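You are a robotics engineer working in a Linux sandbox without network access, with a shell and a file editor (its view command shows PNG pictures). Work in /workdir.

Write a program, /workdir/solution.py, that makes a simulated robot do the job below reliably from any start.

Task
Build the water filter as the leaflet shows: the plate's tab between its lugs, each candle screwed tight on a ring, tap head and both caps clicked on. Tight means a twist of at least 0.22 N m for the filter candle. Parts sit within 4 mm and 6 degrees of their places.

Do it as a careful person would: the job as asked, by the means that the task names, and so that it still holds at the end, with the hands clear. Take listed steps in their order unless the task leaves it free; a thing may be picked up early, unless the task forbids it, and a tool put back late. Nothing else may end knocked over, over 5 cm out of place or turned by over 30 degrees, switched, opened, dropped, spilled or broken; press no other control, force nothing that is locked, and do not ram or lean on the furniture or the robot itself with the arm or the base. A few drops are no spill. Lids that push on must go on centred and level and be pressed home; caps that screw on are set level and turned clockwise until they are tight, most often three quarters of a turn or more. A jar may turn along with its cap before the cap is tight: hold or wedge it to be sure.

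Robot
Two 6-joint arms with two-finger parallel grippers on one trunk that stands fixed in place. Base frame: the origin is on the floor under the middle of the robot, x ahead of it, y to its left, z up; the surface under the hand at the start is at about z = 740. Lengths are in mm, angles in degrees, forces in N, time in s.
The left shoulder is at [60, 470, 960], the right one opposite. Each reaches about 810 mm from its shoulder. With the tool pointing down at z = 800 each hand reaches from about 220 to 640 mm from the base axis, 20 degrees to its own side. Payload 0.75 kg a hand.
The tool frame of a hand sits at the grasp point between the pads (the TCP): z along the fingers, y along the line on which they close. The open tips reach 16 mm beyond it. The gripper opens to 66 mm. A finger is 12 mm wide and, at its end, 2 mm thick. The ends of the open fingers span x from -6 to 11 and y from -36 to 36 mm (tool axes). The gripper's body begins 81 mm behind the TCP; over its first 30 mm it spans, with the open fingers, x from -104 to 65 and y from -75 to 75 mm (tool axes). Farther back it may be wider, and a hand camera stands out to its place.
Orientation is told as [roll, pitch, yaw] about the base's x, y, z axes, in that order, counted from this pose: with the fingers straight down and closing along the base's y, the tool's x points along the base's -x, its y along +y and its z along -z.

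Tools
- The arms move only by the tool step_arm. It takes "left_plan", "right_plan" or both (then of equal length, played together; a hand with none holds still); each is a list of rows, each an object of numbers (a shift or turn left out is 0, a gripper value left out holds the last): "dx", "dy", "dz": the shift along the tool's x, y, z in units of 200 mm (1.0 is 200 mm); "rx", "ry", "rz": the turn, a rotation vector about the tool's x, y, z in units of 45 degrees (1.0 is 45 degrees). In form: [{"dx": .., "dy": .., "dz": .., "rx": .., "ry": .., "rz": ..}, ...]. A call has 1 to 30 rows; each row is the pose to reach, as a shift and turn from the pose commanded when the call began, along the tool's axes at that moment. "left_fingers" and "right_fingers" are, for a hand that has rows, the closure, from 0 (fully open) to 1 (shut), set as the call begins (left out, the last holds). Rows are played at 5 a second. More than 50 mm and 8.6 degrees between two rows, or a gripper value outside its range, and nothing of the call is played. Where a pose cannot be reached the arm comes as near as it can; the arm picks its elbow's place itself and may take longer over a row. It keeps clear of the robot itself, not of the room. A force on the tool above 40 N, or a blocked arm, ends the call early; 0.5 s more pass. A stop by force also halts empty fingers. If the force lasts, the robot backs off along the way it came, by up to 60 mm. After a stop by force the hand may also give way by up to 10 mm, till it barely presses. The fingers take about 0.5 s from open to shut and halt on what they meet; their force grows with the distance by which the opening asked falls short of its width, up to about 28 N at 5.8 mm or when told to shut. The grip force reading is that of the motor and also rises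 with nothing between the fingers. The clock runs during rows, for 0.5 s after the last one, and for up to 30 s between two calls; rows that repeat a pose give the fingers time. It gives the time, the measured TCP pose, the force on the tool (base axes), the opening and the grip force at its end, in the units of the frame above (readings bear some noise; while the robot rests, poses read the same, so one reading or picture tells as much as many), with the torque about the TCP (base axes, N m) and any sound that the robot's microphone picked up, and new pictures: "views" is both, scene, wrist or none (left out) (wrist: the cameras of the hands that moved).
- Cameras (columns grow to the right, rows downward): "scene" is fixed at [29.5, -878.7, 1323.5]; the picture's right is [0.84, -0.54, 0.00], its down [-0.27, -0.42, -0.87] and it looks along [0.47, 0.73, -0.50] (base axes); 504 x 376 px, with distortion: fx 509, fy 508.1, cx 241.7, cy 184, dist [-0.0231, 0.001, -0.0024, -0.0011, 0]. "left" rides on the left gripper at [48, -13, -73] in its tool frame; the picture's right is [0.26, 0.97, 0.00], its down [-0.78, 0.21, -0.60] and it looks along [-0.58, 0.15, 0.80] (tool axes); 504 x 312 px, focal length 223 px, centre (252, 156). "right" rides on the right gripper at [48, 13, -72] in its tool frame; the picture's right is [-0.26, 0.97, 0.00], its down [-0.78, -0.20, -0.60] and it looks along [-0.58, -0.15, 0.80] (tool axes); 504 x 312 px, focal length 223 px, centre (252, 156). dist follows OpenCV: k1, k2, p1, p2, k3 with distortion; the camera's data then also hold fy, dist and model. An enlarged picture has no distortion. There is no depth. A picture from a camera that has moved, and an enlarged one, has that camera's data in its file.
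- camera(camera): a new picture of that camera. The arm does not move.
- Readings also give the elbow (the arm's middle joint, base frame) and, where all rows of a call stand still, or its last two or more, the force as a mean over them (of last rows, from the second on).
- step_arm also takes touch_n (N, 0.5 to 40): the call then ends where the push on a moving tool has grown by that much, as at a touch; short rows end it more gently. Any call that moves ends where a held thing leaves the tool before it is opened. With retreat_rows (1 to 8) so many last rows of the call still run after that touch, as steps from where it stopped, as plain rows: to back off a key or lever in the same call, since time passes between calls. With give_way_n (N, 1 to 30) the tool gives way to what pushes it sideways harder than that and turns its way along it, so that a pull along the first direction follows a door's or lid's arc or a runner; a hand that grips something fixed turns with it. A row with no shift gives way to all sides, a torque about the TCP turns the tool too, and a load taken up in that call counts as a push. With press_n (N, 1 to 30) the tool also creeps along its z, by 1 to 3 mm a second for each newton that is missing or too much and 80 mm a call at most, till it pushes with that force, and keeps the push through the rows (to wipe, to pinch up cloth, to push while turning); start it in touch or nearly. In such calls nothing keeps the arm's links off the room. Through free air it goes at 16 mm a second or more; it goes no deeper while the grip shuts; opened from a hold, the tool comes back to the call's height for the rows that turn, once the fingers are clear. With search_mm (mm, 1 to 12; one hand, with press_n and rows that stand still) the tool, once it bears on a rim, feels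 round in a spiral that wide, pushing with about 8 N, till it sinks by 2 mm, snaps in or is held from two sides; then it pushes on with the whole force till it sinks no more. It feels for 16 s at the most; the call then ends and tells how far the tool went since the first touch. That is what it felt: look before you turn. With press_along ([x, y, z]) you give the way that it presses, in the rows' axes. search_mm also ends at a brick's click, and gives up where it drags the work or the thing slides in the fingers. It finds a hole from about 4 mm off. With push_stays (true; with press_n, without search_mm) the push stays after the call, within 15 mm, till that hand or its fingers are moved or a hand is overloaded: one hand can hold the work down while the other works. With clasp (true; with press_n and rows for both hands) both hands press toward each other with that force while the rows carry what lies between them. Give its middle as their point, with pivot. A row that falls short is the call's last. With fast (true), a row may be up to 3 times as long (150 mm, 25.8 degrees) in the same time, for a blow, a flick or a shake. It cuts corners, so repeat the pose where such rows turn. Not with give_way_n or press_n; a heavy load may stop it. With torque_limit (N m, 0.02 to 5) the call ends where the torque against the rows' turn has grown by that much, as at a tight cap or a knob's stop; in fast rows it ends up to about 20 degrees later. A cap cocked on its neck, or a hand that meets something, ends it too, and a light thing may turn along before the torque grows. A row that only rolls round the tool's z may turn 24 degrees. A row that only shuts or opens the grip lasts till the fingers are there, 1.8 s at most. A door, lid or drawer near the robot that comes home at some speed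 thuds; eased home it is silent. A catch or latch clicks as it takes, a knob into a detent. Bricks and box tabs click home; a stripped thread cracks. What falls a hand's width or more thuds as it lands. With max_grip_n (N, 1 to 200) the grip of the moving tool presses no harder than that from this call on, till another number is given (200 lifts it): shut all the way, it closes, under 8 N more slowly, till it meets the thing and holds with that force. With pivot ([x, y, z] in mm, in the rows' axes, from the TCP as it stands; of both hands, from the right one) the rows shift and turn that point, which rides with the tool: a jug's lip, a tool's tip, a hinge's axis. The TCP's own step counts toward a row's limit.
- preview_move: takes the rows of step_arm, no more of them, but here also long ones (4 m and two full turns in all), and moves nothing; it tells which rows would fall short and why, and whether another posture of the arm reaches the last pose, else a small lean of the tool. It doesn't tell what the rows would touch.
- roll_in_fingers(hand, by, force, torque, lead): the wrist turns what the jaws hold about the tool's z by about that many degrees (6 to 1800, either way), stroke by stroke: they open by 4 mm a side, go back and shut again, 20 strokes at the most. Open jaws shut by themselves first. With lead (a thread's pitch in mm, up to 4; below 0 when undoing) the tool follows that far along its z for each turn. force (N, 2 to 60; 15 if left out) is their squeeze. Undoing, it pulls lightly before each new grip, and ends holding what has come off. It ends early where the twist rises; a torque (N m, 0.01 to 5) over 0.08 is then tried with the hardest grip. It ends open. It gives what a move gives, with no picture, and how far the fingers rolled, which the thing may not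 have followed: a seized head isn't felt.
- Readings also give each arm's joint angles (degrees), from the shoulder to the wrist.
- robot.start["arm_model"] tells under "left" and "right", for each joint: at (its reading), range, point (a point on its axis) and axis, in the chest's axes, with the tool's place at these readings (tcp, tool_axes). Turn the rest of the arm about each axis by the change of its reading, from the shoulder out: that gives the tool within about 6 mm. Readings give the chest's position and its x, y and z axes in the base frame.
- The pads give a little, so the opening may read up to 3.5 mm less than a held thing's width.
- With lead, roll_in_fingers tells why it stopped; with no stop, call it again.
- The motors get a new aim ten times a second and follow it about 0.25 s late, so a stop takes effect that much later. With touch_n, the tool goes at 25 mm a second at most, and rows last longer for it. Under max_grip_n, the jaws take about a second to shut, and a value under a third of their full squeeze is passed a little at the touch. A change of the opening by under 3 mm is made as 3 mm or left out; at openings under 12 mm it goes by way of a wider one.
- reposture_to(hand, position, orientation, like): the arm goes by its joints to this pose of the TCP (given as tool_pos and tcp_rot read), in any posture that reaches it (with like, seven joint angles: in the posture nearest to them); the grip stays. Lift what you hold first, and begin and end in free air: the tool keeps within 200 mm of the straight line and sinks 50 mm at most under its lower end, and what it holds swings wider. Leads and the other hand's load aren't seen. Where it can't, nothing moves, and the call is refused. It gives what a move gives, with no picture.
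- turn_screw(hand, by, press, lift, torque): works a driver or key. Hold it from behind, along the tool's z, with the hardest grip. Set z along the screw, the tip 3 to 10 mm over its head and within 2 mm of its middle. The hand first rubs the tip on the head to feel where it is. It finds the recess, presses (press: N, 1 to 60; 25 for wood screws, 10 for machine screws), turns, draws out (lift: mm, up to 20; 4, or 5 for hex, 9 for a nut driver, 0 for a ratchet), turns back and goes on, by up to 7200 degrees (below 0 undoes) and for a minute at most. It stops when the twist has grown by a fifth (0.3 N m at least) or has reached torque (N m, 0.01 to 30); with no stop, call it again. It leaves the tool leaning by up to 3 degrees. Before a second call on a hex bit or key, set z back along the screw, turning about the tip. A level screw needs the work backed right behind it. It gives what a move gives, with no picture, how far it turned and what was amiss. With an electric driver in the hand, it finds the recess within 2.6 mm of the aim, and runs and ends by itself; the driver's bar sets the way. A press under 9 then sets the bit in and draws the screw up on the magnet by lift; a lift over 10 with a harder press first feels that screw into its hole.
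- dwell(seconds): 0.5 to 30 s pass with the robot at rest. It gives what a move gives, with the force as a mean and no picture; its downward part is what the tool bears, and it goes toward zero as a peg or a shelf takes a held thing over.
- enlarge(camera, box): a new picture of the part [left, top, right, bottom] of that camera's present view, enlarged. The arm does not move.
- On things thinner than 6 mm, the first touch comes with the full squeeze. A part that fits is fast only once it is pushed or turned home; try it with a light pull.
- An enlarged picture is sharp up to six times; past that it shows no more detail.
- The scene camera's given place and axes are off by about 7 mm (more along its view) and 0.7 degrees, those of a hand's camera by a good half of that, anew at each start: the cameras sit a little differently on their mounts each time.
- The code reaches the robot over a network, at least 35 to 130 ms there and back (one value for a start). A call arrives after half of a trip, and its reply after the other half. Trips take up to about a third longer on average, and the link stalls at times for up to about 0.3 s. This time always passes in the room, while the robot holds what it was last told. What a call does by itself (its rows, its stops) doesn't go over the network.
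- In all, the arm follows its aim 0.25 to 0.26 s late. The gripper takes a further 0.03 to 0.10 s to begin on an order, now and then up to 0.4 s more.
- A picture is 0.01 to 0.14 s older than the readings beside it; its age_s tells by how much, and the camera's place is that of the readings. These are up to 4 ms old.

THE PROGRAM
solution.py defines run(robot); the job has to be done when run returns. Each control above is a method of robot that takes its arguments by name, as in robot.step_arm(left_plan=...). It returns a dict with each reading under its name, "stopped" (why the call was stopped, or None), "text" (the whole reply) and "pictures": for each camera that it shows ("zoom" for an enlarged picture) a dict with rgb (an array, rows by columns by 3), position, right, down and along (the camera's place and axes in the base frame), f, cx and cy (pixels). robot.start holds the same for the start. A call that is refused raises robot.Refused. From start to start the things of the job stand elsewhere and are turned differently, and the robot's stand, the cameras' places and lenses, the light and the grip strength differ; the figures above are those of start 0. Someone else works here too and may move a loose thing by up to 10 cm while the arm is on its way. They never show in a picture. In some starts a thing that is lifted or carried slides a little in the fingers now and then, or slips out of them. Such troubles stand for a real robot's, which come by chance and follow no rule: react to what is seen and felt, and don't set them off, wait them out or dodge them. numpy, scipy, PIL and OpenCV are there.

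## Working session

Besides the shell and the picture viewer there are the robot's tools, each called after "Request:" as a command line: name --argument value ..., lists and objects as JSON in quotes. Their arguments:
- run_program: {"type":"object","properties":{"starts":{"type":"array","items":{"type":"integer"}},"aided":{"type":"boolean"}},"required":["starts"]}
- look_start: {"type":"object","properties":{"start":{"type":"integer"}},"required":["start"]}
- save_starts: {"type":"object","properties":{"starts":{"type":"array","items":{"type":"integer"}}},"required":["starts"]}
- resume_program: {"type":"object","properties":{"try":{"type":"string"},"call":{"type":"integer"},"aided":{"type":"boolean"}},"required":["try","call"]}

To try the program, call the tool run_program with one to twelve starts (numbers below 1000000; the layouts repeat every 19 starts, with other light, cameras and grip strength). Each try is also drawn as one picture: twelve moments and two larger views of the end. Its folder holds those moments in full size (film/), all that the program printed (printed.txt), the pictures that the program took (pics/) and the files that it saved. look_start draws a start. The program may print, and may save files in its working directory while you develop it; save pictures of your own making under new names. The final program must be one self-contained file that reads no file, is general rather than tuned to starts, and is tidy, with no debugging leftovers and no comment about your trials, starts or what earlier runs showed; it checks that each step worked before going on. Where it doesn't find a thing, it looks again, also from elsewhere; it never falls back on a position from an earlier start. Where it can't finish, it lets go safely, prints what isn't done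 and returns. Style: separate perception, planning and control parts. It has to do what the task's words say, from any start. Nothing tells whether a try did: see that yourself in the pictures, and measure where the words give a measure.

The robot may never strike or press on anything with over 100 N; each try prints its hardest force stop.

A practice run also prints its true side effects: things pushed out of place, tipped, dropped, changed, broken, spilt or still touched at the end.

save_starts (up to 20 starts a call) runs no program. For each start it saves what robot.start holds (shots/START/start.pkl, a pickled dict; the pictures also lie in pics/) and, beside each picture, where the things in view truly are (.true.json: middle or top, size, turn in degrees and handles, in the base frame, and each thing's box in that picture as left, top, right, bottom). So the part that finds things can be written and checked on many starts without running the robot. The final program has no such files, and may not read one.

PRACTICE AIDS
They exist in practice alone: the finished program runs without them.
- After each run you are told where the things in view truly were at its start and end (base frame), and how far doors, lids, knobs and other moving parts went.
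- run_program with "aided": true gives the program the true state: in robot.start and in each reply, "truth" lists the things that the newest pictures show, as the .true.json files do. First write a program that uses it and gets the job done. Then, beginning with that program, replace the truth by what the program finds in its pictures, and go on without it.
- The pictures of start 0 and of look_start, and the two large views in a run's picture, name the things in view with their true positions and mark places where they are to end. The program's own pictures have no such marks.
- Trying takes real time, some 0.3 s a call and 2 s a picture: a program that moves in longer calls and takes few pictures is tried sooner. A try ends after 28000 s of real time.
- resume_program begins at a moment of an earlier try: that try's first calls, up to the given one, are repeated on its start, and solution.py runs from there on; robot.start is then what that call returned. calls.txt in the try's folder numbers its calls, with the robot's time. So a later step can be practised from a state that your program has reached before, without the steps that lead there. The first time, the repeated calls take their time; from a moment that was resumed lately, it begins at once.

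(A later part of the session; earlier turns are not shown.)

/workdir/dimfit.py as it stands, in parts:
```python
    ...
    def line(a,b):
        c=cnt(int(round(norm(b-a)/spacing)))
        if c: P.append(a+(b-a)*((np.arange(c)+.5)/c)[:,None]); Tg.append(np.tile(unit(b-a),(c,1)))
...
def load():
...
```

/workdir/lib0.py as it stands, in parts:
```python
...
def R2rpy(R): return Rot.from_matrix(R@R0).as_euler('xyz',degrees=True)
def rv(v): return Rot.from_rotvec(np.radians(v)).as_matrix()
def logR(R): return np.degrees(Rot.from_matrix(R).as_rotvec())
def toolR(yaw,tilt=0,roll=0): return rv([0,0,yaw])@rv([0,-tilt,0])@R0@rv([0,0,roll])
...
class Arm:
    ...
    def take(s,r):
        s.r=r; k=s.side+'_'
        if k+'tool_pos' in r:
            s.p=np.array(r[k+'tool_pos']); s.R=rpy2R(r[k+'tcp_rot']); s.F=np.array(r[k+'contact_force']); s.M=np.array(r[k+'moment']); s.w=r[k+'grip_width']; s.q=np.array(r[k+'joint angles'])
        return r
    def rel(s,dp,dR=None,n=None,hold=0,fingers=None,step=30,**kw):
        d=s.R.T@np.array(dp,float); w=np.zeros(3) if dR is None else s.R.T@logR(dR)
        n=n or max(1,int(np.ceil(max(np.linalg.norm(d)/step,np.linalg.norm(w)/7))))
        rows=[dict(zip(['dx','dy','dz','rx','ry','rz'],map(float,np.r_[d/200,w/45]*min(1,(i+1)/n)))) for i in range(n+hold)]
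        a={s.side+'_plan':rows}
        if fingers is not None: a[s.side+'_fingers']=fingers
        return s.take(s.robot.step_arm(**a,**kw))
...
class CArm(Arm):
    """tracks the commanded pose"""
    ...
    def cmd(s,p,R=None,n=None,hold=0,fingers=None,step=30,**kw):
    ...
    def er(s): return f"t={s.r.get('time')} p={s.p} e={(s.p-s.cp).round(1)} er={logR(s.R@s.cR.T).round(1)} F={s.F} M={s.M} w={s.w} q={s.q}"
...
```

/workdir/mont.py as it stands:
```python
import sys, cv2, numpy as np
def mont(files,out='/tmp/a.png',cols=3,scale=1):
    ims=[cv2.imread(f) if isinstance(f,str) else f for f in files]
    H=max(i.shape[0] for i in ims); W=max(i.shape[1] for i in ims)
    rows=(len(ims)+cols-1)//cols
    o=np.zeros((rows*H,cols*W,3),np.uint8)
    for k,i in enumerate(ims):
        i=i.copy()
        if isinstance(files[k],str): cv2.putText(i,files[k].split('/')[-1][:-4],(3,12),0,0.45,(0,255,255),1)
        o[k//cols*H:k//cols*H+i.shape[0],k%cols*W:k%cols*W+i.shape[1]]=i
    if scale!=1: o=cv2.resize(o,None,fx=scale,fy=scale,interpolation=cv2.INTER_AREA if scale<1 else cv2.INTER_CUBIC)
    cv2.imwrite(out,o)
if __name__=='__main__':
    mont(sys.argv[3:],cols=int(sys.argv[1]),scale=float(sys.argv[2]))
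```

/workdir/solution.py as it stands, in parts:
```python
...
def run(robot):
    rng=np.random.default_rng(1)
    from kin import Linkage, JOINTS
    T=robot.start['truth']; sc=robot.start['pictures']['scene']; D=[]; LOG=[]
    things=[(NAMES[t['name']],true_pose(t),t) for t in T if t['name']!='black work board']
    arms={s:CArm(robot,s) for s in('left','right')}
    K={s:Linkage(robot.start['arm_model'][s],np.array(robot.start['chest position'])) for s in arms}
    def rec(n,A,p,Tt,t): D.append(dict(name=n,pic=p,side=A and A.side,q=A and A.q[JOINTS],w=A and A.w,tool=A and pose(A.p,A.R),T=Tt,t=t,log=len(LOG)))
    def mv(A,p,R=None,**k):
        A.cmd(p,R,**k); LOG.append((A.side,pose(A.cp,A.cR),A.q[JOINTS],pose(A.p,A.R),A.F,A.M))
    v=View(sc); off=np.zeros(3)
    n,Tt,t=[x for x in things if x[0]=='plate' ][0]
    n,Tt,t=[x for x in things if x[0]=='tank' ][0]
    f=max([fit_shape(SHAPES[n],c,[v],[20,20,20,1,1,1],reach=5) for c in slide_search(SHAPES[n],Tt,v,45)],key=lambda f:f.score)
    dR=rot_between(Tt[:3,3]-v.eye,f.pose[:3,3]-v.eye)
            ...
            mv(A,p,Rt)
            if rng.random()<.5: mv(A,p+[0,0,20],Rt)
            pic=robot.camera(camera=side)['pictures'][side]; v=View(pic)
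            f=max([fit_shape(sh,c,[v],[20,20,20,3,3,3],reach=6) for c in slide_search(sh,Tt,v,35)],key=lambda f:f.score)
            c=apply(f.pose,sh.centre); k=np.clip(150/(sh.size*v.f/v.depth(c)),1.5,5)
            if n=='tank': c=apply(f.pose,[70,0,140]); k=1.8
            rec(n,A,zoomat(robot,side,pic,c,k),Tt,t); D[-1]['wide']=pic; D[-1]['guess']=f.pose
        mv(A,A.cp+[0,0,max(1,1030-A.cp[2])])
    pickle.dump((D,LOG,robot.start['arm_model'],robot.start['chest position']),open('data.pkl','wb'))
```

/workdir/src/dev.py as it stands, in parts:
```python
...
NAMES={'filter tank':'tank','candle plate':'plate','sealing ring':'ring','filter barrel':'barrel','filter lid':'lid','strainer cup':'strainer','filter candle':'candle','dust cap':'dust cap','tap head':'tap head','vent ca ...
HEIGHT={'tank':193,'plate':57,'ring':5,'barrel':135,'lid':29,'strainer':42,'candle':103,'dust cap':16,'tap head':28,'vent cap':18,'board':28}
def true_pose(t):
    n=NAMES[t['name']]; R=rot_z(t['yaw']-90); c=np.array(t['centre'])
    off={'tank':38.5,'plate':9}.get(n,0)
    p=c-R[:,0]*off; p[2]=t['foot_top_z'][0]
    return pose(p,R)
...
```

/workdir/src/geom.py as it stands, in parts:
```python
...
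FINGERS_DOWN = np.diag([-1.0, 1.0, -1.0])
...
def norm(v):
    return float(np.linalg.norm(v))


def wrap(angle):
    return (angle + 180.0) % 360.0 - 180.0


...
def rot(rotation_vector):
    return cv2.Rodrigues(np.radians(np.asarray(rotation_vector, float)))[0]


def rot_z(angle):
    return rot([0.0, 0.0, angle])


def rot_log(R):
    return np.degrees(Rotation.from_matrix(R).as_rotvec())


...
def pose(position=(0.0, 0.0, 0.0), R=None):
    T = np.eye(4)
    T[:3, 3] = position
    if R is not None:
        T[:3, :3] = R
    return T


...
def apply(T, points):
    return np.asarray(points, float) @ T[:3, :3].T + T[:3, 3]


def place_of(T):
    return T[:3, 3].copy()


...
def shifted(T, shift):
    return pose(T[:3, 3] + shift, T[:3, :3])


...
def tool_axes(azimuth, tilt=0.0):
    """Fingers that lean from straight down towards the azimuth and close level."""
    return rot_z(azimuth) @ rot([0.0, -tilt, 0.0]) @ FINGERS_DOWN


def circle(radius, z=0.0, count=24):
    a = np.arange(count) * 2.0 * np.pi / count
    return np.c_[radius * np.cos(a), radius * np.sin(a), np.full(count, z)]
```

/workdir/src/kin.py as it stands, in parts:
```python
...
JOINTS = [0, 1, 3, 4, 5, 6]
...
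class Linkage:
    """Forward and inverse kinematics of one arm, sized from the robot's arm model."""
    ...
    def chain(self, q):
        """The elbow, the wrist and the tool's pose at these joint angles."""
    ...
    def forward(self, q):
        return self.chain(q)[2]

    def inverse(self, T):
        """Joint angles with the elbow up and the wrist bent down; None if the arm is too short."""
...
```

```bash
cd /workdir && cat > /tmp/l.py <<'E'
import sys,glob; sys.path[:0]=['/workdir/src']
from dev import *
nom={}
rows=[]
for s in range(19):
    T={}
    th=[]
    for f in sorted(glob.glob(f'shots/{s}/pics/*.true.json')):
        for t in json.load(open(f))['things']:
            if not any(t['name']==u['name'] and t['centre']==u['centre'] for u in th): th.append(t)
    b=[t for t in th if 'board' in t['name']][0]; B=pose(b['centre'],rot_z(b['yaw']+90))
    out=[]
    for t in th:
        n=NAMES.get(t['name'],t['name'])
        if n=='board': continue
        p=apply(inverse(B),true_pose(t)[:3,3]) if n in HEIGHT else apply(inverse(B),t['centre'])
        k=(n,)
        nomi={'tank':[(69.5,0)],'plate':[(79,205)],'ring':[(-54,-116),(-54,-186),(-54,-256)],'barrel':[(81,-215)],'lid':[(-95,325)],'strainer':[(122,359)],'candle':[(122,-370),(27,-370),(-68,-370)],'dust cap':[(-116,184)],'tap head':[(-111,94)],'vent cap':[(-124,-151)]}[n]
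        d=min(norm(p[:2]-x) for x in nomi)
        if d>6 or t['tilt']>1 or (n in('tank','plate') and abs(wrap(t['yaw']-b['yaw']))>3): out.append(f"{n}({p[0]:.0f},{p[1]:.0f}) t{t['tilt']} y{wrap(t['yaw']-b['yaw']):.0f} z{t['foot_top_z'][0]:.0f}")
    print(s,b['centre'][:2],round(b['yaw']+90),len(th),'; '.join(out))
E
python3 /tmp/l.py
```

```text
0 [451.0, -95.0] 2 15 barrel(113,-208) t0 y-4 z752; lid(-81,330) t0 y0 z752; strainer(145,436) t25 y141 z733; candle(126,-349) t90 y99 z745; candle(42,-348) t90 y54 z742; candle(-63,-336) t90 y-164 z743; dust cap(-124,196) t0 y75 z752; vent cap(-105,-147) t0 y72 z752
1 [483.0, -38.0] 1 14 lid(-79,329) t0 y0 z752; strainer(131,363) t0 y-124 z752; candle(41,-352) t90 y171 z751; candle(-65,-363) t90 y-153 z751; dust cap(-119,195) t0 y-10 z752
2 [554.0, 95.0] 1 15 barrel(120,-214) t0 y129 z752; lid(-72,427) t8 y160 z735; strainer(112,393) t0 y67 z752; candle(138,-385) t90 y-73 z751; vent cap(-98,-161) t0 y119 z752
3 [437.0, 67.0] -2 15 barrel(142,-240) t0 y87 z752; lid(-108,414) t8 y-93 z736; strainer(107,396) t0 y116 z752; candle(-52,-391) t90 y-23 z751
4 [536.0, -44.0] 1 15 barrel(66,-204) t0 y177 z752; lid(-45,401) t0 y-2 z752; strainer(122,397) t0 y39 z752; candle(28,-349) t90 y-73 z751; dust cap(-94,204) t0 y17 z752
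5 [490.0, -23.0] 0 15 lid(-45,407) t0 y102 z752
6 [450.0, 58.0] -3 15 tank(22,4) t0 y-180 z752; lid(-81,330) t0 y0 z752; strainer(59,369) t0 y-82 z752; candle(34,-360) t90 y48 z751; vent cap(-95,-136) t0 y1 z752
7 [555.0, 33.0] 2 15 lid(-82,330) t0 y0 z752; strainer(142,457) t81 y-89 z724; candle(125,-343) t90 y145 z751; dust cap(-91,174) t0 y-154 z752; vent cap(-103,-151) t0 y174 z752
8 [443.0, -18.0] 0 15 barrel(105,-212) t0 y118 z752; lid(-103,427) t8 y-81 z738; candle(133,-365) t90 y-159 z751; dust cap(-112,172) t0 y36 z752
9 [450.0, 31.0] 3 15 barrel(139,-205) t0 y-103 z752; lid(-79,331) t0 y0 z752; strainer(76,407) t0 y43 z752; candle(101,-384) t90 y177 z751
10 [563.0, 90.0] 0 15 barrel(93,-225) t0 y-112 z752; lid(-98,417) t0 y-107 z752; strainer(122,417) t0 y129 z752; candle(33,-386) t90 y166 z751
11 [456.0, 11.0] 2 15 barrel(105,-210) t0 y-22 z752; lid(-79,330) t0 y0 z752; strainer(90,401) t0 y31 z752; candle(29,-357) t90 y88 z751
12 [504.0, -11.0] 2 15 barrel(62,-240) t0 y89 z752; lid(-88,418) t0 y-95 z752; strainer(140,367) t0 y-55 z752; candle(20,-387) t90 y-123 z751; candle(-58,-369) t90 y173 z751; vent cap(-112,-132) t0 y106 z752
13 [436.0, -68.0] -1 15 barrel(98,-191) t0 y4 z752; lid(-80,331) t0 y0 z752; strainer(56,392) t0 y36 z752; vent cap(-144,-156) t0 y148 z752
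14 [432.0, -23.0] 1 15 barrel(71,-236) t0 y89 z752; lid(-55,437) t8 y19 z736; strainer(161,440) t19 y-21 z735; dust cap(-112,203) t0 y89 z752; vent cap(-111,-161) t0 y164 z752
15 [491.0, 97.0] 3 15 barrel(129,-237) t0 y-4 z752; lid(-78,331) t0 y0 z752; strainer(129,387) t0 y-172 z752; dust cap(-97,190) t0 y113 z752
16 [506.0, 84.0] -2 15 lid(-81,329) t0 y0 z752; strainer(112,412) t0 y-79 z752; candle(10,-349) t90 y132 z751; dust cap(-130,183) t0 y-9 z752; vent cap(-113,-133) t0 y-135 z752
17 [444.0, 37.0] 2 15 barrel(133,-210) t0 y67 z752; lid(-83,329) t0 y0 z752; strainer(162,415) t0 y162 z752; candle(23,-389) t90 y67 z751
18 [499.0, 54.0] -3 15 lid(-81,329) t0 y0 z752; strainer(64,401) t0 y144 z752; candle(141,-369) t90 y19 z751; candle(50,-353) t90 y131 z751
```

```bash
cd /workdir && cat > exp.py <<'E'
import sys; sys.path[:0]=['/workdir/src']
from dev import *
from kin import *
def run(robot):
    rng=np.random.default_rng(1); LOG=[]
    side='right'; A=CArm(robot,side); K=Linkage(robot.start['arm_model'][side],np.array(robot.start['chest position']))
    def rec(tag): LOG.append((tag,pose(A.cp,A.cR),pose(A.p,A.R),A.q[JOINTS],A.F,A.M,A.r['time']))
    zones=[([420,-640,1100],0,0),([400,-700,960],-20,0),([400,-700,800],-20,0),([600,-700,820],-20,25),([330,-620,1170],-20,0)]
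    A.cmd([390,-500,1080]); 
    for zi,(p,az,tilt) in enumerate(zones):
        R=toolR(az,tilt); p=np.array(p,float)
        r=A.take(robot.reposture_to(hand=side,position=list(map(float,p)),orientation=list(map(float,R2rpy(R))))); A.cp,A.cR=p.copy(),R
        print(r['text'][:300] if zi==0 else '', A.er()); rec((zi,'rep'))
        for k in range(70):
            s=rng.choice([1,3,8,20])
            d=rng.normal(size=3)*s*.6-(A.cp-p)*.3*min(1,s/8); w=rng.normal(size=3)*s*.1-logR(A.cR@R.T)*.3*min(1,s/8)
            A.cmd(A.cp+d,rv(w)@A.cR,step=rng.choice([5,30])); rec((zi,s))
            if k%10==0: A.take(robot.dwell(seconds=2)); rec((zi,'dwell'))
        A.cmd(A.cp+[0,0,50]); rec((zi,50))
    r=robot.preview_move(right_plan=[dict(dx=-3.0)]); print(r['text'], [k for k in r])
    pickle.dump((LOG,robot.start['arm_model'],robot.start['chest position']),open('data.pkl','wb'))
    A.cmd([380,-620,1150],toolR(-40,10)); robot.camera(camera='right')
E
cat lib0.py exp.py > solution.py
```

```text
(no output)
```

Request:
run_program --starts '[5,10]' --aided true

```text
start 5: the program ran to its end; ended at 423 s after 399 calls; force stops 0; side effects: none; picture: runs/008_start5/film.png
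truly, at the start (base frame, mm): filter tank middle [521.0, -23.0, 848.0], turned -90.0 degrees; candle plate middle [560.0, 182.0, 780.0], turned -90.0 degrees; sealing ring middle [435.0, -139.0, 762.0], turned -90.0 degrees; sealing ring middle [436.0, -209.0, 762.0], turned -90.0 degrees; sealing ring middle [436.0, -279.0, 762.0], turned -90.0 degrees; filter barrel middle [571.0, -238.0, 819.0], turned -90.0 degrees; filter lid middle [445.0, 384.0, 766.0], turned 12.0 degrees; strainer cup middle [612.0, 336.0, 773.0], turned 158.0 degrees; filter candle middle [612.0, -393.0, 803.0], turned -90.0 degrees; filter candle middle [517.0, -393.0, 803.0], turned -90.0 degrees; filter candle middle [422.0, -394.0, 803.0], turned -90.0 degrees; dust cap middle [374.0, 161.0, 760.0], turned -90.0 degrees; tap head middle [379.0, 71.0, 766.0], turned -90.0 degrees; vent cap middle [366.0, -174.0, 761.0], turned -90.0 degrees; black work board middle [490.0, -23.0, 754.0], turned -90.0 degrees
truly, at the end (base frame, mm): filter tank middle [521.0, -23.0, 848.0], turned -90.0 degrees; candle plate middle [560.0, 182.0, 780.0], turned -90.0 degrees; sealing ring middle [435.0, -139.0, 762.0], turned -90.0 degrees; sealing ring middle [436.0, -209.0, 762.0], turned -90.0 degrees; sealing ring middle [436.0, -279.0, 762.0], turned -90.0 degrees; filter barrel middle [571.0, -238.0, 819.0], turned -90.0 degrees; filter lid middle [445.0, 384.0, 766.0], turned 12.0 degrees; strainer cup middle [612.0, 336.0, 773.0], turned 158.0 degrees; filter candle middle [612.0, -393.0, 803.0], turned -90.0 degrees; filter candle middle [517.0, -393.0, 803.0], turned -90.0 degrees; filter candle middle [422.0, -394.0, 803.0], turned -90.0 degrees; dust cap middle [374.0, 161.0, 760.0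], turned -90.0 degrees; tap head middle [379.0, 71.0, 766.0], turned -90.0 degrees; vent cap middle [366.0, -174.0, 761.0], turned -90.0 degrees; black work board middle [490.0, -23.0, 754.0], turned -90.0 degrees
time: 4.3
left_tool_pos: [327.1, 134.5, 1000.6]
left_tcp_rot: [0.6, 0.4, 0.0]
left_contact_force: [-1.8, 2.3, -0.1]
left_moment: [-0.16, 0.02, -0.01]
left_grip_width: 66.0
left_grasp_force: 0.2
left_joint angles: [51.5, 14.7, 0.0, 82.0, 0.0, 84.1, 51.4]
left_elbow: [143.0, 365.9, 1235.0]
right_tool_ t=4.3 p=[ 420.1 -637.7 1094.9] e=[ 0.1  2.3 -5.1] er=[ 0.2  0.6 -0.2] F=[-13.    6.8  -8.4] M=[-0.1 -0.3  0. ] w=66.0 q=[-24.9   8.5   0.   72.6  -0.1  99.6 -24.8]
 t=87.2 p=[ 399.6 -698.9  957.7] e=[-0.4  1.1 -2.3] er=[0.2 0.6 0.3] F=[ 2.1 -1.8  5.1] M=[0.1 0.4 0.1] w=66.0 q=[-33.9  12.6   0.   93.4  -0.2  74.7 -14.2]
 t=173.1 p=[ 399.6 -699.5  799. ] e=[-0.4  0.5 -1. ] er=[-0.   0.5  0.2] F=[ 2.8 -1.   5.4] M=[0.1 0.4 0.1] w=66.0 q=[-33.9  27.    0.  105.2  -0.4  48.3 -13.9]
 t=253.2 p=[ 592.5 -699.   811.5] e=[-7.5  1.  -8.5] er=[ 0.5  1.5 -0. ] F=[-14.6   4.8   4.6] M=[0.1 0.4 0.1] w=66.0 q=[-23.8  41.    0.   79.5   2.4  36.2  -5.5]
 t=337.7 p=[ 336.4 -622.  1157.5] e=[  6.4  -2.  -12.5] er=[ 0.9  1.6 -0.1] F=[ 3.  -1.1 -5.7] M=[-0.1 -0.4 -0. ] w=66.0 q=[-28.8  -4.3   0.   76.1   0.  110.1  -8.8]
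right hand would fall short: row 1 (row 1: joint 5 at its end (1 is at the shoulder); short by 548.0 mm and 0.0 degrees; no clear posture reaches the last pose from here) ['stopped', 'text', 'right hand would fall short', 'truth', 'pictures']

start 10: the program ran to its end; ended at 438 s after 399 calls; force stops 0; side effects: none; picture: runs/008_start10/film.png
truly, at the start (base frame, mm): filter tank middle [594.0, 90.0, 848.0], turned -90.0 degrees; candle plate middle [633.0, 295.0, 780.0], turned -90.0 degrees; sealing ring middle [508.0, -25.0, 762.0], turned -90.0 degrees; sealing ring middle [508.0, -95.0, 762.0], turned -90.0 degrees; sealing ring middle [509.0, -165.0, 762.0], turned -90.0 degrees; filter barrel middle [656.0, -135.0, 819.0], turned 158.0 degrees; filter lid middle [465.0, 507.0, 766.0], turned 163.0 degrees; strainer cup middle [685.0, 507.0, 773.0], turned 39.0 degrees; filter candle middle [684.0, -280.0, 803.0], turned -90.0 degrees; filter candle middle [596.0, -296.0, 776.0], turned 76.0 degrees; filter candle middle [494.0, -280.0, 803.0], turned -90.0 degrees; dust cap middle [447.0, 274.0, 760.0], turned -90.0 degrees; tap head middle [452.0, 184.0, 766.0], turned -90.0 degrees; vent cap middle [438.0, -61.0, 761.0], turned -90.0 degrees; black work board middle [563.0, 90.0, 754.0], turned -90.0 degrees
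truly, at the end (base frame, mm): filter tank middle [594.0, 90.0, 848.0], turned -90.0 degrees; candle plate middle [633.0, 295.0, 780.0], turned -90.0 degrees; sealing ring middle [508.0, -25.0, 762.0], turned -90.0 degrees; sealing ring middle [508.0, -95.0, 762.0], turned -90.0 degrees; sealing ring middle [509.0, -165.0, 762.0], turned -90.0 degrees; filter barrel middle [656.0, -135.0, 819.0], turned 158.0 degrees; filter lid middle [465.0, 507.0, 766.0], turned 163.0 degrees; strainer cup middle [685.0, 507.0, 773.0], turned 39.0 degrees; filter candle middle [684.0, -280.0, 803.0], turned -90.0 degrees; filter candle middle [596.0, -296.0, 776.0], turned 76.0 degrees; filter candle middle [494.0, -280.0, 803.0], turned -90.0 degrees; dust cap middle [447.0, 274.0, 760.0], turned -90.0 degrees; tap head middle [452.0, 184.0, 766.0], turned -90.0 degrees; vent cap middle [438.0, -61.0, 761.0], turned -90.0 degrees; black work board middle [563.0, 90.0, 754.0], turned -90.0 degrees
time: 4.8
left_tool_pos: [318.5, 154.3, 1061.4]
left_tcp_rot: [0.4, 0.4, -0.1]
left_contact_force: [-4.5, 4.6, -4.5]
left_moment: [-0.18, -0.24, 0.0]
left_grip_width: 66.0
left_grasp_force: 0.0
left_joint angles: [50.6, 10.0, 0.0, 77.0, 0.1, 93.7, 50.5]
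left_elbow: [130.1, 384.8, 1245.1]
right_tool_ t=4.8 p=[ 419.  -637.5 1095.8] e=[-1.   2.5 -4.2] er=[ 0.4  0.5 -0. ] F=[-12.8   5.6  -8.3] M=[-0.1 -0.3 -0. ] w=66.0 q=[-25.1   8.3   0.   72.6   0.1  99.7 -25.1]
 t=90.4 p=[ 399.9 -698.7  958. ] e=[-0.1  1.3 -2. ] er=[0.1 0.3 0.3] F=[1.7 0.6 5.6] M=[0.2 0.2 0. ] w=66.0 q=[-33.9  12.4   0.   93.5  -0.1  74.5 -14.2]
 t=179.1 p=[ 400.  -699.1  800.2] e=[0.  0.9 0.2] er=[ 0.2  0.3 -0. ] F=[ 3.  -0.9  4.7] M=[0.1 0.2 0. ] w=66.0 q=[-34.   26.8   0.  105.2   0.   48.4 -14. ]
 t=261.5 p=[ 593.1 -699.2  812.3] e=[-6.9  0.8 -7.7] er=[ 0.5  1.4 -0. ] F=[-13.3   5.9   4.8] M=[0.1 0.3 0.1] w=66.0 q=[-23.8  41.1   0.   79.3   2.5  36.3  -5.6]
 t=349.7 p=[ 336.1 -621.9 1157. ] e=[  6.1  -1.9 -13. ] er=[ 1.   1.9 -0. ] F=[ 2.4 -0.2 -6.3] M=[-0.1 -0.3  0. ] w=66.0 q=[-28.8  -4.2   0.   76.2   0.  110.2  -8.8]
right hand would fall short: row 1 (row 1: joint 5 at its end (1 is at the shoulder); short by 547.0 mm and 0.0 degrees; no clear posture reaches the last pose from here) ['stopped', 'text', 'right hand would fall short', 'truth', 'pictures']
```

```bash
cd /workdir && cat > /tmp/k.py <<'E'
import sys; sys.path[:0]=['/workdir/src']
from dev import *
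from kin import *
import matplotlib; matplotlib.use('Agg')
E
python3 -c "import matplotlib" ; cat > /tmp/k.py <<'E'
import sys; sys.path[:0]=['/workdir/src']
from dev import *
from kin import *
np.set_printoptions(precision=2,suppress=True,linewidth=200)
for s in (5,10):
    LOG,model,chest=pickle.load(open(f'runs/008_start{s}/data.pkl','rb'))
    K=Linkage(model['right'],np.array(chest))
    for z in range(5):
        L=[l for l in LOG if l[0][0]==z]
        qc=np.array([K.inverse(l[1]) for l in L]); qr=np.array([K.inverse(l[2]) for l in L]); E=(qc-qr)[1:]; dq=np.diff(qr,axis=0)
        dw=np.array([l[0][1]=='dwell' for l in L])[1:]
        print(s,z,'creep',np.abs(dq[dw]).max(0))
        print('   up  ',*['%.2f±%.2f'%(E[dq[:,i]>.15,i].mean(),E[dq[:,i]>.15,i].std()) for i in range(6)])
        print('   down',*['%.2f±%.2f'%(E[dq[:,i]<-.15,i].mean(),E[dq[:,i]<-.15,i].std()) for i in range(6)])
    ims=[]
    L=[l for l in LOG if l[0][0]==1]
    qc=np.array([K.inverse(l[1]) for l in L]); qr=np.array([K.inverse(l[2]) for l in L]); E=(qc-qr)[1:]; dq=np.diff(qr,axis=0)
    for i in range(6):
        im=np.full((260,400,3),255,np.uint8); cv2.line(im,(200,0),(200,260),(200,200,200)); cv2.line(im,(0,130),(400,130),(200,200,200))
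        for a,b in zip(dq[:,i],E[:,i]): cv2.circle(im,(int(200+a*80),int(130-b*70)),2,(0,0,255),-1)
        ims.append(im)
mont(ims,cols=3)
E
python3 /tmp/k.py
```

```text
5 0 creep [0.25 0.22 0.21 0.17 0.19 0.22]
   up   0.09±0.13 -0.18±0.12 -0.15±0.17 0.17±0.13 0.27±0.19 0.12±0.22
   down -0.22±0.10 -2.00±0.15 -0.67±0.15 -0.05±0.18 -0.15±0.24 -0.29±0.19
5 1 creep [0.22 0.12 0.17 0.3  0.14 0.28]
   up   0.23±0.11 -0.12±0.13 -0.12±0.24 0.17±0.15 0.38±0.22 0.25±0.17
   down -0.22±0.14 -1.93±0.40 -0.89±0.25 -0.18±0.17 -0.18±0.26 -0.27±0.19
5 2 creep [0.03 0.18 0.31 0.34 0.28 0.13]
   up   0.23±0.12 -0.24±0.16 0.15±0.25 0.18±0.20 0.34±0.21 0.18±0.27
   down -0.18±0.09 -2.31±0.21 -0.74±0.18 -0.08±0.22 -0.26±0.26 -0.23±0.24
5 3 creep [0.11 0.12 0.27 0.37 0.22 0.24]
   up   0.18±0.08 -0.41±0.26 0.07±0.26 0.15±0.23 0.22±0.29 0.20±0.24
   down -0.14±0.08 -2.84±0.23 -0.78±0.33 -0.15±0.22 -0.31±0.29 -0.05±0.24
5 4 creep [0.14 0.22 0.32 0.22 0.28 0.08]
   up   0.18±0.12 0.04±0.16 -0.12±0.24 0.18±0.16 0.40±0.14 0.14±0.18
   down -0.18±0.18 -1.43±0.36 -0.87±0.19 -0.08±0.13 -0.22±0.20 -0.23±0.15
10 0 creep [0.06 0.08 0.2  0.05 0.16 0.16]
   up   0.07±0.12 0.09±0.18 0.04±0.23 0.15±0.16 0.17±0.19 0.06±0.17
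   down -0.24±0.11 -2.19±0.17 -0.82±0.27 -0.09±0.16 -0.22±0.17 -0.23±0.15
10 1 creep [0.04 0.08 0.27 0.09 0.11 0.12]
   up   0.16±0.09 -0.02±0.14 -0.06±0.25 0.15±0.20 0.27±0.21 0.12±0.16
   down -0.22±0.14 -2.17±0.11 -0.79±0.32 -0.17±0.14 -0.19±0.29 -0.21±0.21
10 2 creep [0.11 0.1  0.19 0.18 0.15 0.22]
   up   0.17±0.13 -0.17±0.24 0.12±0.26 0.18±0.18 0.31±0.22 0.09±0.32
   down -0.16±0.11 -2.34±0.20 -0.66±0.25 -0.05±0.23 -0.18±0.25 -0.17±0.26
10 3 creep [0.06 0.13 0.23 0.22 0.19 0.21]
   up   0.18±0.10 -0.35±0.42 0.18±0.31 0.17±0.20 0.13±0.25 0.21±0.27
   down -0.10±0.06 -2.86±0.45 -0.82±0.23 -0.09±0.24 -0.38±0.28 -0.04±0.28
10 4 creep [0.2  0.06 0.27 0.12 0.19 0.22]
   up   0.23±0.14 0.19±0.11 -0.08±0.23 0.10±0.12 0.30±0.19 0.15±0.14
   down -0.09±0.11 -1.53±0.39 -0.84±0.26 -0.15±0.16 -0.19±0.18 -0.10±0.15Traceback (most recent call last):
  File "<string>", line 1, in <module>
    import matplotlib
ModuleNotFoundError: No module named 'matplotlib'
```

View /tmp/a.png

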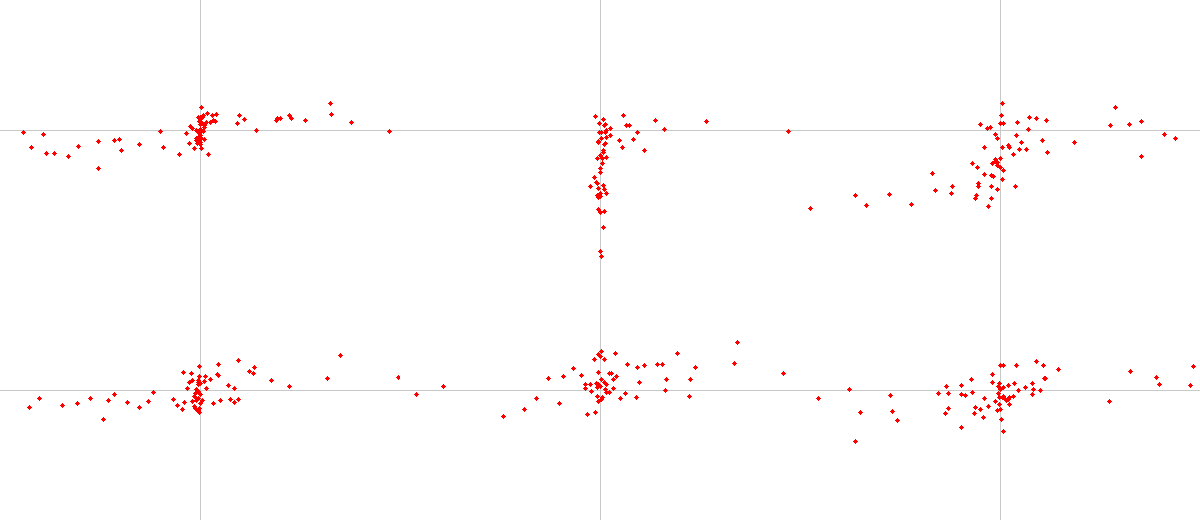

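```bash
cd /workdir && cat > /tmp/k.py <<'E'
import sys; sys.path[:0]=['/workdir/src']
from dev import *
from kin import *
np.set_printoptions(precision=2,suppress=True,linewidth=200)
for s in (5,):
    LOG,model,chest=pickle.load(open(f'runs/008_start{s}/data.pkl','rb'))
    K=Linkage(model['right'],np.array(chest))
    for a,b in zip(LOG,LOG[1:]):
        if b[0][1]=='dwell' and b[0][0] in(1,2): print(a[0],b[2][:3,3]-a[2][:3,3],rot_log(b[2][:3,:3]@a[2][:3,:3].T),b[3]-a[3])
    L=[l for l in LOG if l[0][0]==2][:50]
    for a,b in zip(L,L[1:]):
        print(b[0][1],'dcmd',K.inverse(b[1])-K.inverse(a[1]),'dq',b[3]-a[3],'e',K.inverse(b[1])-b[3])
E
python3 /tmp/k.py
```

```text
(1, np.int64(1)) [-0.3  0.  -0.4] [0.03 0.09 0.  ] [0.  0.  0.1 0.  0.  0. ]
(1, np.int64(8)) [-0.8 -0.1 -0.1] [ 0.28 -0.1  -0.1 ] [-0.1  0.   0.1  0.2  0.  -0.2]
(1, np.int64(1)) [ 0.2 -0.1 -0.1] [0. 0. 0.] [0.  0.1 0.  0.  0.1 0. ]
(1, np.int64(8)) [-0.2  0.  -0.7] [0.04 0.09 0.  ] [ 0.1  0.1  0.1  0.  -0.1  0. ]
(1, np.int64(1)) [ 0.4 -0.1  0.1] [0. 0. 0.] [ 0.1  0.  -0.1  0.   0.   0. ]
(1, np.int64(3)) [-0.4  0.3 -0.5] [0.04 0.09 0.3 ] [ 0.   0.   0.1  0.   0.  -0.3]
(1, np.int64(20)) [-0.5 -0.1 -1.7] [ 0.32 -0.02 -0.2 ] [-0.2  0.1  0.   0.3  0.   0. ]
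(2, np.int64(1)) [ 0.   0.  -0.3] [0. 0. 0.] [0.  0.1 0.  0.  0.  0. ]
(2, np.int64(3)) [ 0.1 -0.1 -0.2] [0. 0. 0.] [0.  0.1 0.  0.  0.  0. ]
(2, np.int64(1)) [0.2 0.  0.5] [0. 0. 0.] [ 0.  -0.1  0.1  0.   0.1  0. ]
(2, np.int64(1)) [0.  0.2 0.3] [-0.03 -0.09  0.  ] [ 0.  -0.1  0.1  0.  -0.1  0. ]
(2, np.int64(1)) [ 0.1 -1.1 -0.1] [-0.11  0.26  0.1 ] [ 0.   0.1 -0.2 -0.3  0.3  0.2]
(2, np.int64(3)) [ 0.6 -0.6  0.5] [-0.16 -0.16 -0.  ] [ 0.  -0.1 -0.1  0.   0.   0. ]
(2, np.int64(1)) [ 0.2 -0.4  0.1] [-0.   0.  -0.1] [0.  0.  0.  0.  0.1 0. ]
1 dcmd [ 0.09  0.28 -0.4  -0.18  0.14  0.18] dq [ 0.   0.2  0.1  0.  -0.2  0. ] e [-0.12 -0.22 -0.24  0.22 -0.13 -0.03]
dwell dcmd [0. 0. 0. 0. 0. 0.] dq [0.  0.1 0.  0.  0.  0. ] e [-0.12 -0.32 -0.24  0.22 -0.13 -0.03]
20 dcmd [ 2.44  4.06 -4.92 -5.13  3.6   3.82] dq [ 2.1  4.  -4.5 -4.7  3.3  3.4] e [ 0.22 -0.26 -0.65 -0.2   0.17  0.39]
1 dcmd [-0.17 -0.27  0.45  0.28 -0.52 -0.24] dq [ 0.   0.   0.  -0.2 -0.2  0.2] e [ 0.05 -0.53 -0.21  0.28 -0.15 -0.05]
8 dcmd [-1.25 -1.65  1.97  1.15 -0.45 -1.41] dq [-1.1  0.   1.6  1.4 -0.3 -1.6] e [-0.09 -2.19  0.16  0.03 -0.29  0.14]
20 dcmd [-3.53 -6.72  6.55 -1.29 -2.58 -3.53] dq [-3.4 -6.6  6.4 -1.1 -2.3 -3.4] e [-0.23 -2.31  0.31 -0.17 -0.58  0.01]
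1 dcmd [ 0.03  0.32 -0.12  0.15 -0.4   0.05] dq [ 0.   0.   0.3  0.  -0.9  0. ] e [-0.19 -1.98 -0.11 -0.02 -0.07  0.06]
3 dcmd [ 0.11  0.08 -0.9   0.6   0.85 -0.23] dq [ 0.  -0.1 -0.4  0.7  0.6 -0.4] e [-0.08 -1.81 -0.61 -0.11  0.18  0.23]
8 dcmd [ 0.48  0.7  -1.04  1.37  1.47  0.58] dq [ 0.2  0.  -0.9  1.3  1.4  0.3] e [ 0.21 -1.11 -0.74 -0.04  0.25  0.51]
8 dcmd [ 1.24  2.56 -3.87  0.82  2.49  2.01] dq [ 1.1  1.7 -3.9  0.7  2.5  2.2] e [ 0.35 -0.25 -0.72  0.08  0.24  0.32]
3 dcmd [-0.29  0.16  1.15  0.79 -2.26 -0.87] dq [ 0.1  0.2  0.4  0.7 -1.7 -0.4] e [-0.04 -0.28  0.03  0.17 -0.31 -0.16]
3 dcmd [-0.07 -0.08 -0.06  0.15 -0.39  0.1 ] dq [ 0.   0.1  0.   0.1 -0.2  0. ] e [-0.11 -0.46 -0.03  0.22 -0.5  -0.05]
dwell dcmd [0. 0. 0. 0. 0. 0.] dq [0.  0.1 0.  0.  0.  0. ] e [-0.11 -0.56 -0.03  0.22 -0.5  -0.05]
20 dcmd [ 2.48  3.32  1.1  -2.28 -3.5   3.58] dq [ 2.   3.2  0.7 -1.6 -3.6  3. ] e [ 0.36 -0.45  0.37 -0.46 -0.4   0.53]
3 dcmd [-0.09 -0.2   0.57  0.14 -0.15 -0.74] dq [ 0.2  0.   0.6 -0.4 -0.4  0.1] e [ 0.08 -0.65  0.34  0.08 -0.15 -0.31]
20 dcmd [-1.41  2.32 -4.57  3.68  3.09 -3.6 ] dq [-1.1  1.9 -3.5  3.4  2.4 -3.7] e [-0.23 -0.23 -0.73  0.36  0.54 -0.21]
3 dcmd [ 0.33 -0.27  0.33 -0.53  0.01  0.66] dq [-0.1  0.1 -0.1  0.1  0.3 -0.3] e [ 0.19 -0.61 -0.3  -0.27  0.25  0.74]
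1 dcmd [-0.17 -0.19  0.22  0.19 -0.09 -0.47] dq [0. 0. 0. 0. 0. 0.] e [ 0.02 -0.8  -0.08 -0.08  0.16  0.27]
20 dcmd [ 1.39 -2.73  4.54 -1.72 -3.58  1.85] dq [ 1.1 -1.1  4.1 -1.6 -3.   1.9] e [ 0.31 -2.42  0.36 -0.2  -0.42  0.22]
1 dcmd [-0.13 -0.05 -0.    0.2   0.02 -0.19] dq [ 0.1 -0.1  0.2 -0.1 -0.1  0. ] e [ 0.08 -2.37  0.16  0.1  -0.3   0.03]
1 dcmd [ 0.03 -0.09 -0.22 -0.13  0.36  0.24] dq [0. 0. 0. 0. 0. 0.] e [ 0.12 -2.47 -0.05 -0.03  0.06  0.28]
3 dcmd [ 0.47 -0.45  0.02 -0.21  0.66  0.77] dq [ 0.5 -0.6  0.  -0.3  0.3  1.2] e [ 0.08 -2.32 -0.03  0.06  0.43 -0.15]
1 dcmd [-0.02 -0.09 -0.09 -0.02  0.16 -0.04] dq [ 0.1 -0.1  0.   0.   0.2  0. ] e [-0.03 -2.31 -0.12  0.04  0.38 -0.2 ]
dwell dcmd [0. 0. 0. 0. 0. 0.] dq [ 0.  -0.1  0.1  0.   0.1  0. ] e [-0.03 -2.21 -0.22  0.04  0.28 -0.2 ]
8 dcmd [-0.94 -0.43 -1.09  0.46  1.71 -0.76] dq [-0.9 -0.3 -0.8  0.4  1.8 -0.8] e [-0.07 -2.35 -0.51  0.1   0.19 -0.16]
8 dcmd [-0.49 -0.94  0.6   0.03  0.69 -0.69] dq [-0.4 -1.   0.   0.1  0.8 -0.9] e [-0.16 -2.29  0.09  0.03  0.08  0.05]
1 dcmd [-0.16 -0.   -0.05  0.1  -0.09 -0.28] dq [-0.1  0.   0.   0.   0.   0. ] e [-0.22 -2.29  0.05  0.13 -0.   -0.22]
1 dcmd [ 0.02  0.13 -0.24 -0.04  0.24  0.13] dq [0.  0.  0.  0.  0.1 0. ] e [-0.2  -2.16 -0.2   0.09  0.13 -0.09]
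20 dcmd [ -4.72   4.64  -3.46   7.84  -1.48 -11.08] dq [ -4.6   2.9  -3.1   7.2  -1.  -10.5] e [-0.32 -0.42 -0.55  0.72 -0.34 -0.67]
8 dcmd [-0.62 -0.59  0.86 -0.25 -0.91 -0.55] dq [-0.8  0.1 -0.1  0.4 -0.6 -0.9] e [-0.14 -1.11  0.41  0.07 -0.65 -0.32]
3 dcmd [ 0.63 -0.25 -0.62 -0.41  0.85  1.66] dq [ 0.2  0.   0.  -0.1  0.2  0.8] e [ 0.29 -1.36 -0.21 -0.24 -0.    0.54]
1 dcmd [-0.01 -0.27  0.25 -0.03  0.01  0.05] dq [ 0.1  0.   0.  -0.2  0.   0.3] e [ 0.18 -1.62  0.04 -0.07  0.01  0.28]
8 dcmd [ 2.13 -0.85  3.1   1.34 -3.73  1.15] dq [ 2.   0.   2.7  1.2 -3.   1.2] e [ 0.31 -2.47  0.44  0.07 -0.71  0.23]
1 dcmd [ 0.19  0.05 -0.16 -0.29  0.06  0.41] dq [ 0.5 -0.1  0.2 -0.3 -0.5  0.8] e [ 0.   -2.33  0.08  0.08 -0.16 -0.16]
dwell dcmd [0. 0. 0. 0. 0. 0.] dq [ 0.  -0.1  0.1  0.  -0.1  0. ] e [ 0.   -2.23 -0.02  0.08 -0.06 -0.16]
20 dcmd [ 3.56 -4.26  4.53 -2.39 -4.3   6.67] dq [ 3.3 -3.7  3.8 -2.3 -3.7  6.2] e [ 0.26 -2.78  0.71 -0.01 -0.66  0.32]
8 dcmd [-0.8  -0.15 -0.24 -1.88  0.62 -0.13] dq [-0.4 -0.4  0.3 -2.  -0.2  0.4] e [-0.14 -2.53  0.17  0.11  0.16 -0.21]
1 dcmd [-0.02  0.04  0.   -0.14  0.08  0.02] dq [0. 0. 0. 0. 0. 0.] e [-0.15 -2.49  0.17 -0.03  0.24 -0.2 ]
20 dcmd [-4.1  -1.51  0.64  5.92  3.22 -8.73] dq [-3.9 -1.6  0.4  5.4  3.  -8.2] e [-0.35 -2.4   0.41  0.49  0.47 -0.73]
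8 dcmd [ 1.34  0.28 -1.96 -1.98  2.19  3.46] dq [ 0.9  0.  -0.9 -1.5  2.3  2.7] e [ 0.09 -2.13 -0.64  0.01  0.35  0.03]
8 dcmd [ 2.62 -0.99  0.45 -3.39  0.61  5.95] dq [ 2.3 -0.8  0.  -2.9  0.4  5.4] e [ 0.41 -2.31 -0.19 -0.49  0.56  0.58]
1 dcmd [-0.04  0.26 -0.15  0.15 -0.02 -0.07] dq [ 0.1 -0.1  0.  -0.1  0.2  0.1] e [ 0.27 -1.95 -0.34 -0.23  0.33  0.41]
20 dcmd [-0.45  1.72 -1.74 -0.22  0.64 -0.3 ] dq [ 0.1  0.  -1.5 -0.5  0.7  0.3] e [-0.29 -0.23 -0.59  0.05  0.27 -0.2 ]
3 dcmd [-0.04  0.22  0.19 -0.42  0.14  0.22] dq [-0.2  0.3 -0.1 -0.2  0.3 -0.1] e [-0.13 -0.31 -0.3  -0.17  0.11  0.12]
1 dcmd [ 0.1   0.12 -0.43  0.    0.49  0.08] dq [ 0.   0.1 -0.1  0.   0.2 -0.1] e [-0.02 -0.29 -0.62 -0.17  0.39  0.31]
dwell dcmd [0. 0. 0. 0. 0. 0.] dq [ 0.   0.1 -0.2 -0.3  0.3  0.2] e [-0.02 -0.39 -0.42  0.13  0.09  0.11]
3 dcmd [ 0.02 -0.12  0.23 -0.53  0.14  0.42] dq [ 0.   0.  -0.1 -0.3  0.   0.2] e [-0.01 -0.51 -0.1  -0.1   0.23  0.33]
1 dcmd [ 0.06  0.17 -0.24 -0.28  0.27  0.37] dq [ 0.   0.   0.  -0.3  0.   0.7] e [ 0.06 -0.34 -0.33 -0.08  0.5   0.  ]
3 dcmd [-0.    0.44 -0.42  0.64  0.03 -0.18] dq [ 0.   0.4 -0.1  0.4  0.1 -0.1] e [ 0.05 -0.3  -0.65  0.16  0.43 -0.08]
```

```bash
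cd /workdir && cat > src/arm0.py <<'E'
from kin import *

class Arm0:
    def __init__(self, robot, side):
        self.robot, self.side = robot, side
        self.linkage = Linkage(robot.start["arm_model"][side], np.array(robot.start["chest position"]))
        self.offsets = np.zeros(6); self.trim = np.zeros((2, 6))
        self.note(robot.start); self.aim = self.read.copy(); self.gain=.3
    def note(self, reply):
        k = self.side + "_"; self.reply = reply
        R = Rotation.from_euler("xyz", reply[k + "tcp_rot"], degrees=True).as_matrix() @ FINGERS_DOWN
        self.read = pose(reply[k + "tool_pos"], R)
        q = self.linkage.inverse(self.read)
        self.q_read = q if q is not None else np.array(reply[k + "joint angles"])[JOINTS]
        self.opening = reply[k + "grip_width"]; self.force=np.array(reply[k+'contact_force']); self.moment=np.array(reply[k+'moment'])
        return reply
    @property
    def q(self): return self.q_read + self.offsets
    @property
    def tool(self): return self.linkage.forward(self.q)
    def lags(self, q):
        load = norm((self.linkage.chain(q)[1] - self.linkage.shoulder)[:2]) / 400.0
        return np.array([[0.18, 0.9 - load, 0.0, 0.16, 0.3, 0.17], [-0.18, 0.6 - 2.7 * load, -0.8, -0.13, -0.22, -0.2]]) + self.trim
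    def sync(self):
        T = self.read
        rpy = Rotation.from_matrix(T[:3, :3] @ FINGERS_DOWN).as_euler("xyz", degrees=True)
        self.note(self.robot.reposture_to(hand=self.side, position=place_of(T).tolist(), orientation=rpy.tolist())); self.aim = T
    def follow(self, path, hold=0, fingers=None, learn=True, **kw):
        aims = []; at = self.q.copy(); way = np.zeros(6); cmd = self.linkage.inverse(self.aim)
        for n, q in enumerate(path):
            step = q - at; moving = np.abs(step) > 0.05
            up, down = self.lags(q)
            new = np.where(moving, np.sign(step), way)
            lag = np.where(new > 0, up, np.where(new < 0, down, (up + down) / 2))
            if n == 0 and len(path) > 1: aims.append(at - self.offsets + lag)
            way = new; at = np.where(moving, q, at)
            aims.append(at - self.offsets + lag)
        poses = []; last = self.aim
        for q in aims:
            T = self.linkage.forward(q); D = inverse(last) @ T
            n = int(max(norm(D[:3, 3]) / 48, norm(rot_log(D[:3, :3])) / 8.3)) + 1
            poses += [last @ pose(D[:3, 3] * (i + 1) / n, rot(rot_log(D[:3, :3]) * (i + 1) / n)) for i in range(n)]; last = T
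        poses += [last] * hold
        while poses:
            part, poses = poses[:30], poses[30:]
            rows = []
            for T in part:
                D = inverse(self.aim) @ T
                rows.append(dict(zip(("dx", "dy", "dz", "rx", "ry", "rz"), np.r_[D[:3, 3] / 200, rot_log(D[:3, :3]) / 45].tolist())))
            a = {self.side + "_plan": rows}
            if fingers is not None: a[self.side + "_fingers"] = fingers
            r = self.note(self.robot.step_arm(**a, **kw)); self.aim = part[-1]
            if r["stopped"] or 'reach' in r['text']:
                print('!!', r['stopped'], [l for l in r['text'].split('\n') if 'reach' in l]); self.aim = self.read.copy(); return r
        if learn:
            miss = np.clip(at - self.q, -0.8, 0.8) * (way != 0)
            self.trim += self.gain * miss * np.where(np.array([way > 0, way < 0]), 1.0, 0.5)
        return r
    def line(self, T, step=25.0, turn=6.0, **kw):
        A = self.tool; w = rot_log(T[:3, :3] @ A[:3, :3].T); d = T[:3, 3] - A[:3, 3]
        n = int(max(norm(d) / step, norm(w) / turn)) + 1
        path = [self.linkage.inverse(pose(A[:3, 3] + d * (i + 1) / n, rot(w * (i + 1) / n) @ A[:3, :3])) for i in range(n)]
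        return self.follow(path, **kw)
    def joint(self, T, **kw):
        q0, q1 = self.q, self.linkage.inverse(T); n = int(np.abs(q1 - q0).max() / 4) + 1
        return self.follow([q0 + (q1 - q0) * (i + 1) / n for i in range(n)], **kw)
    def err(self, T): return np.r_[self.tool[:3, 3] - T[:3, 3], rot_log(self.tool[:3, :3] @ T[:3, :3].T)]
E
cat > solution.py <<'E'
import sys; sys.path[:0]=['/workdir/src']
from dev import *
from arm0 import *
np.set_printoptions(precision=2)
def run(robot):
    rng=np.random.default_rng(1)
    A=Arm0(robot,'right'); A.sync()
    for p in ([400,-620,1000],):
      for step,hold in ((25,0),(25,3),(3,0),(3,3),(1,1)):
        E=[];S=[]
        for k in range(8):
            T=pose(np.array(p)+rng.normal(size=3)*15,tool_axes(-20))
            A.line(shifted(T,[0,0,30])); A.line(T,step=max(step,3),hold=hold); S.append([A.err(T)])
            for i in range(3): A.line(T,hold=hold); S[-1].append(A.err(T))
            T=shifted(A.tool,[0,0,-10]); A.line(T,step=step,hold=hold); E.append(A.err(T))
        print(step,hold,'settle rms',np.sqrt((np.array(S)[:,:,:3]**2).mean(0)).ravel(),'descent',np.mean(E,0)[:3],np.std(E,0))
    print(A.trim)
    for k in range(6): A.follow([A.q]); print(A.err(T)[:3],end='')
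    print()
    for k in range(6): A.note(robot.dwell(seconds=1)); print(A.err(T)[:3],end='')
E
```

```text
(no output)
```

Request:
run_program --starts '[5]'

```text
start 5: the program ran to its end; ended at 366 s after 253 calls; force stops 0; side effects: none; picture: runs/009_start5/film.png
truly, at the start (base frame, mm): filter tank middle [521.0, -23.0, 848.0], turned -90.0 degrees; candle plate middle [560.0, 182.0, 780.0], turned -90.0 degrees; sealing ring middle [435.0, -139.0, 762.0], turned -90.0 degrees; sealing ring middle [436.0, -209.0, 762.0], turned -90.0 degrees; sealing ring middle [436.0, -279.0, 762.0], turned -90.0 degrees; filter barrel middle [571.0, -238.0, 819.0], turned -90.0 degrees; filter lid middle [445.0, 384.0, 766.0], turned 12.0 degrees; strainer cup middle [612.0, 336.0, 773.0], turned 158.0 degrees; filter candle middle [612.0, -393.0, 803.0], turned -90.0 degrees; filter candle middle [517.0, -393.0, 803.0], turned -90.0 degrees; filter candle middle [422.0, -394.0, 803.0], turned -90.0 degrees; dust cap middle [374.0, 161.0, 760.0], turned -90.0 degrees; tap head middle [379.0, 71.0, 766.0], turned -90.0 degrees; vent cap middle [366.0, -174.0, 761.0], turned -90.0 degrees; black work board middle [490.0, -23.0, 754.0], turned -90.0 degrees
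truly, at the end (base frame, mm): filter tank middle [521.0, -23.0, 848.0], turned -90.0 degrees; candle plate middle [560.0, 182.0, 780.0], turned -90.0 degrees; sealing ring middle [435.0, -139.0, 762.0], turned -90.0 degrees; sealing ring middle [436.0, -209.0, 762.0], turned -90.0 degrees; sealing ring middle [436.0, -279.0, 762.0], turned -90.0 degrees; filter barrel middle [571.0, -238.0, 819.0], turned -90.0 degrees; filter lid middle [445.0, 384.0, 766.0], turned 12.0 degrees; strainer cup middle [612.0, 336.0, 773.0], turned 158.0 degrees; filter candle middle [612.0, -393.0, 803.0], turned -90.0 degrees; filter candle middle [517.0, -393.0, 803.0], turned -90.0 degrees; filter candle middle [422.0, -394.0, 803.0], turned -90.0 degrees; dust cap middle [374.0, 161.0, 760.0], turned -90.0 degrees; tap head middle [379.0, 71.0, 766.0], turned -90.0 degrees; vent cap middle [366.0, -174.0, 761.0], turned -90.0 degrees; black work board middle [490.0, -23.0, 754.0], turned -90.0 degrees
25 0 settle rms [0.8  0.75 0.78 0.51 0.22 1.09 0.47 0.4  0.7  0.33 0.51 0.6 ] descent [-0.03 -0.17 -0.14] [0.57 0.19 0.93 0.07 0.13 0.04]
25 3 settle rms [0.82 0.67 0.85 0.58 0.62 0.61 0.47 0.36 0.49 0.41 0.65 0.83] descent [ 0.21 -0.11 -0.84] [0.47 0.69 1.17 0.05 0.12 0.05]
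3 0 settle rms [0.41 0.23 0.67 0.79 0.55 0.7  0.43 0.37 0.62 0.7  0.37 0.62] descent [ 0.01 -0.09 -0.09] [0.72 0.34 0.59 0.1  0.2  0.04]
3 3 settle rms [0.46 0.62 0.7  0.57 0.48 0.8  0.58 0.55 0.88 0.26 0.43 1.07] descent [ 0.19  0.   -0.06] [0.48 0.23 0.75 0.09 0.24 0.03]
1 1 settle rms [0.5  0.19 0.58 0.32 0.55 0.77 0.4  0.24 0.78 0.58 0.42 1.17] descent [ 0.11 -0.14 -0.  ] [0.48 0.19 0.94 0.05 0.14 0.03]
[[ 0.07 -0.37  0.22 -0.06 -0.    0.08]
 [ 0.11 -0.27  0.05  0.02 -0.11  0.23]]
[ 0.7 -0.3 -1.9][ 0.7 -0.3 -1.9][ 0.7 -0.3 -1.8][ 0.8 -0.4 -1.7][ 0.8 -0.4 -1.6][ 0.6 -0.3 -1. ]
[ 0.7 -0.4 -0.6][ 0.8 -0.5 -0.4][ 0.9 -0.6 -0.1][ 1.  -0.7  0. ][ 1.1 -0.8  0.2][ 1.2 -0.8  0.4]
```

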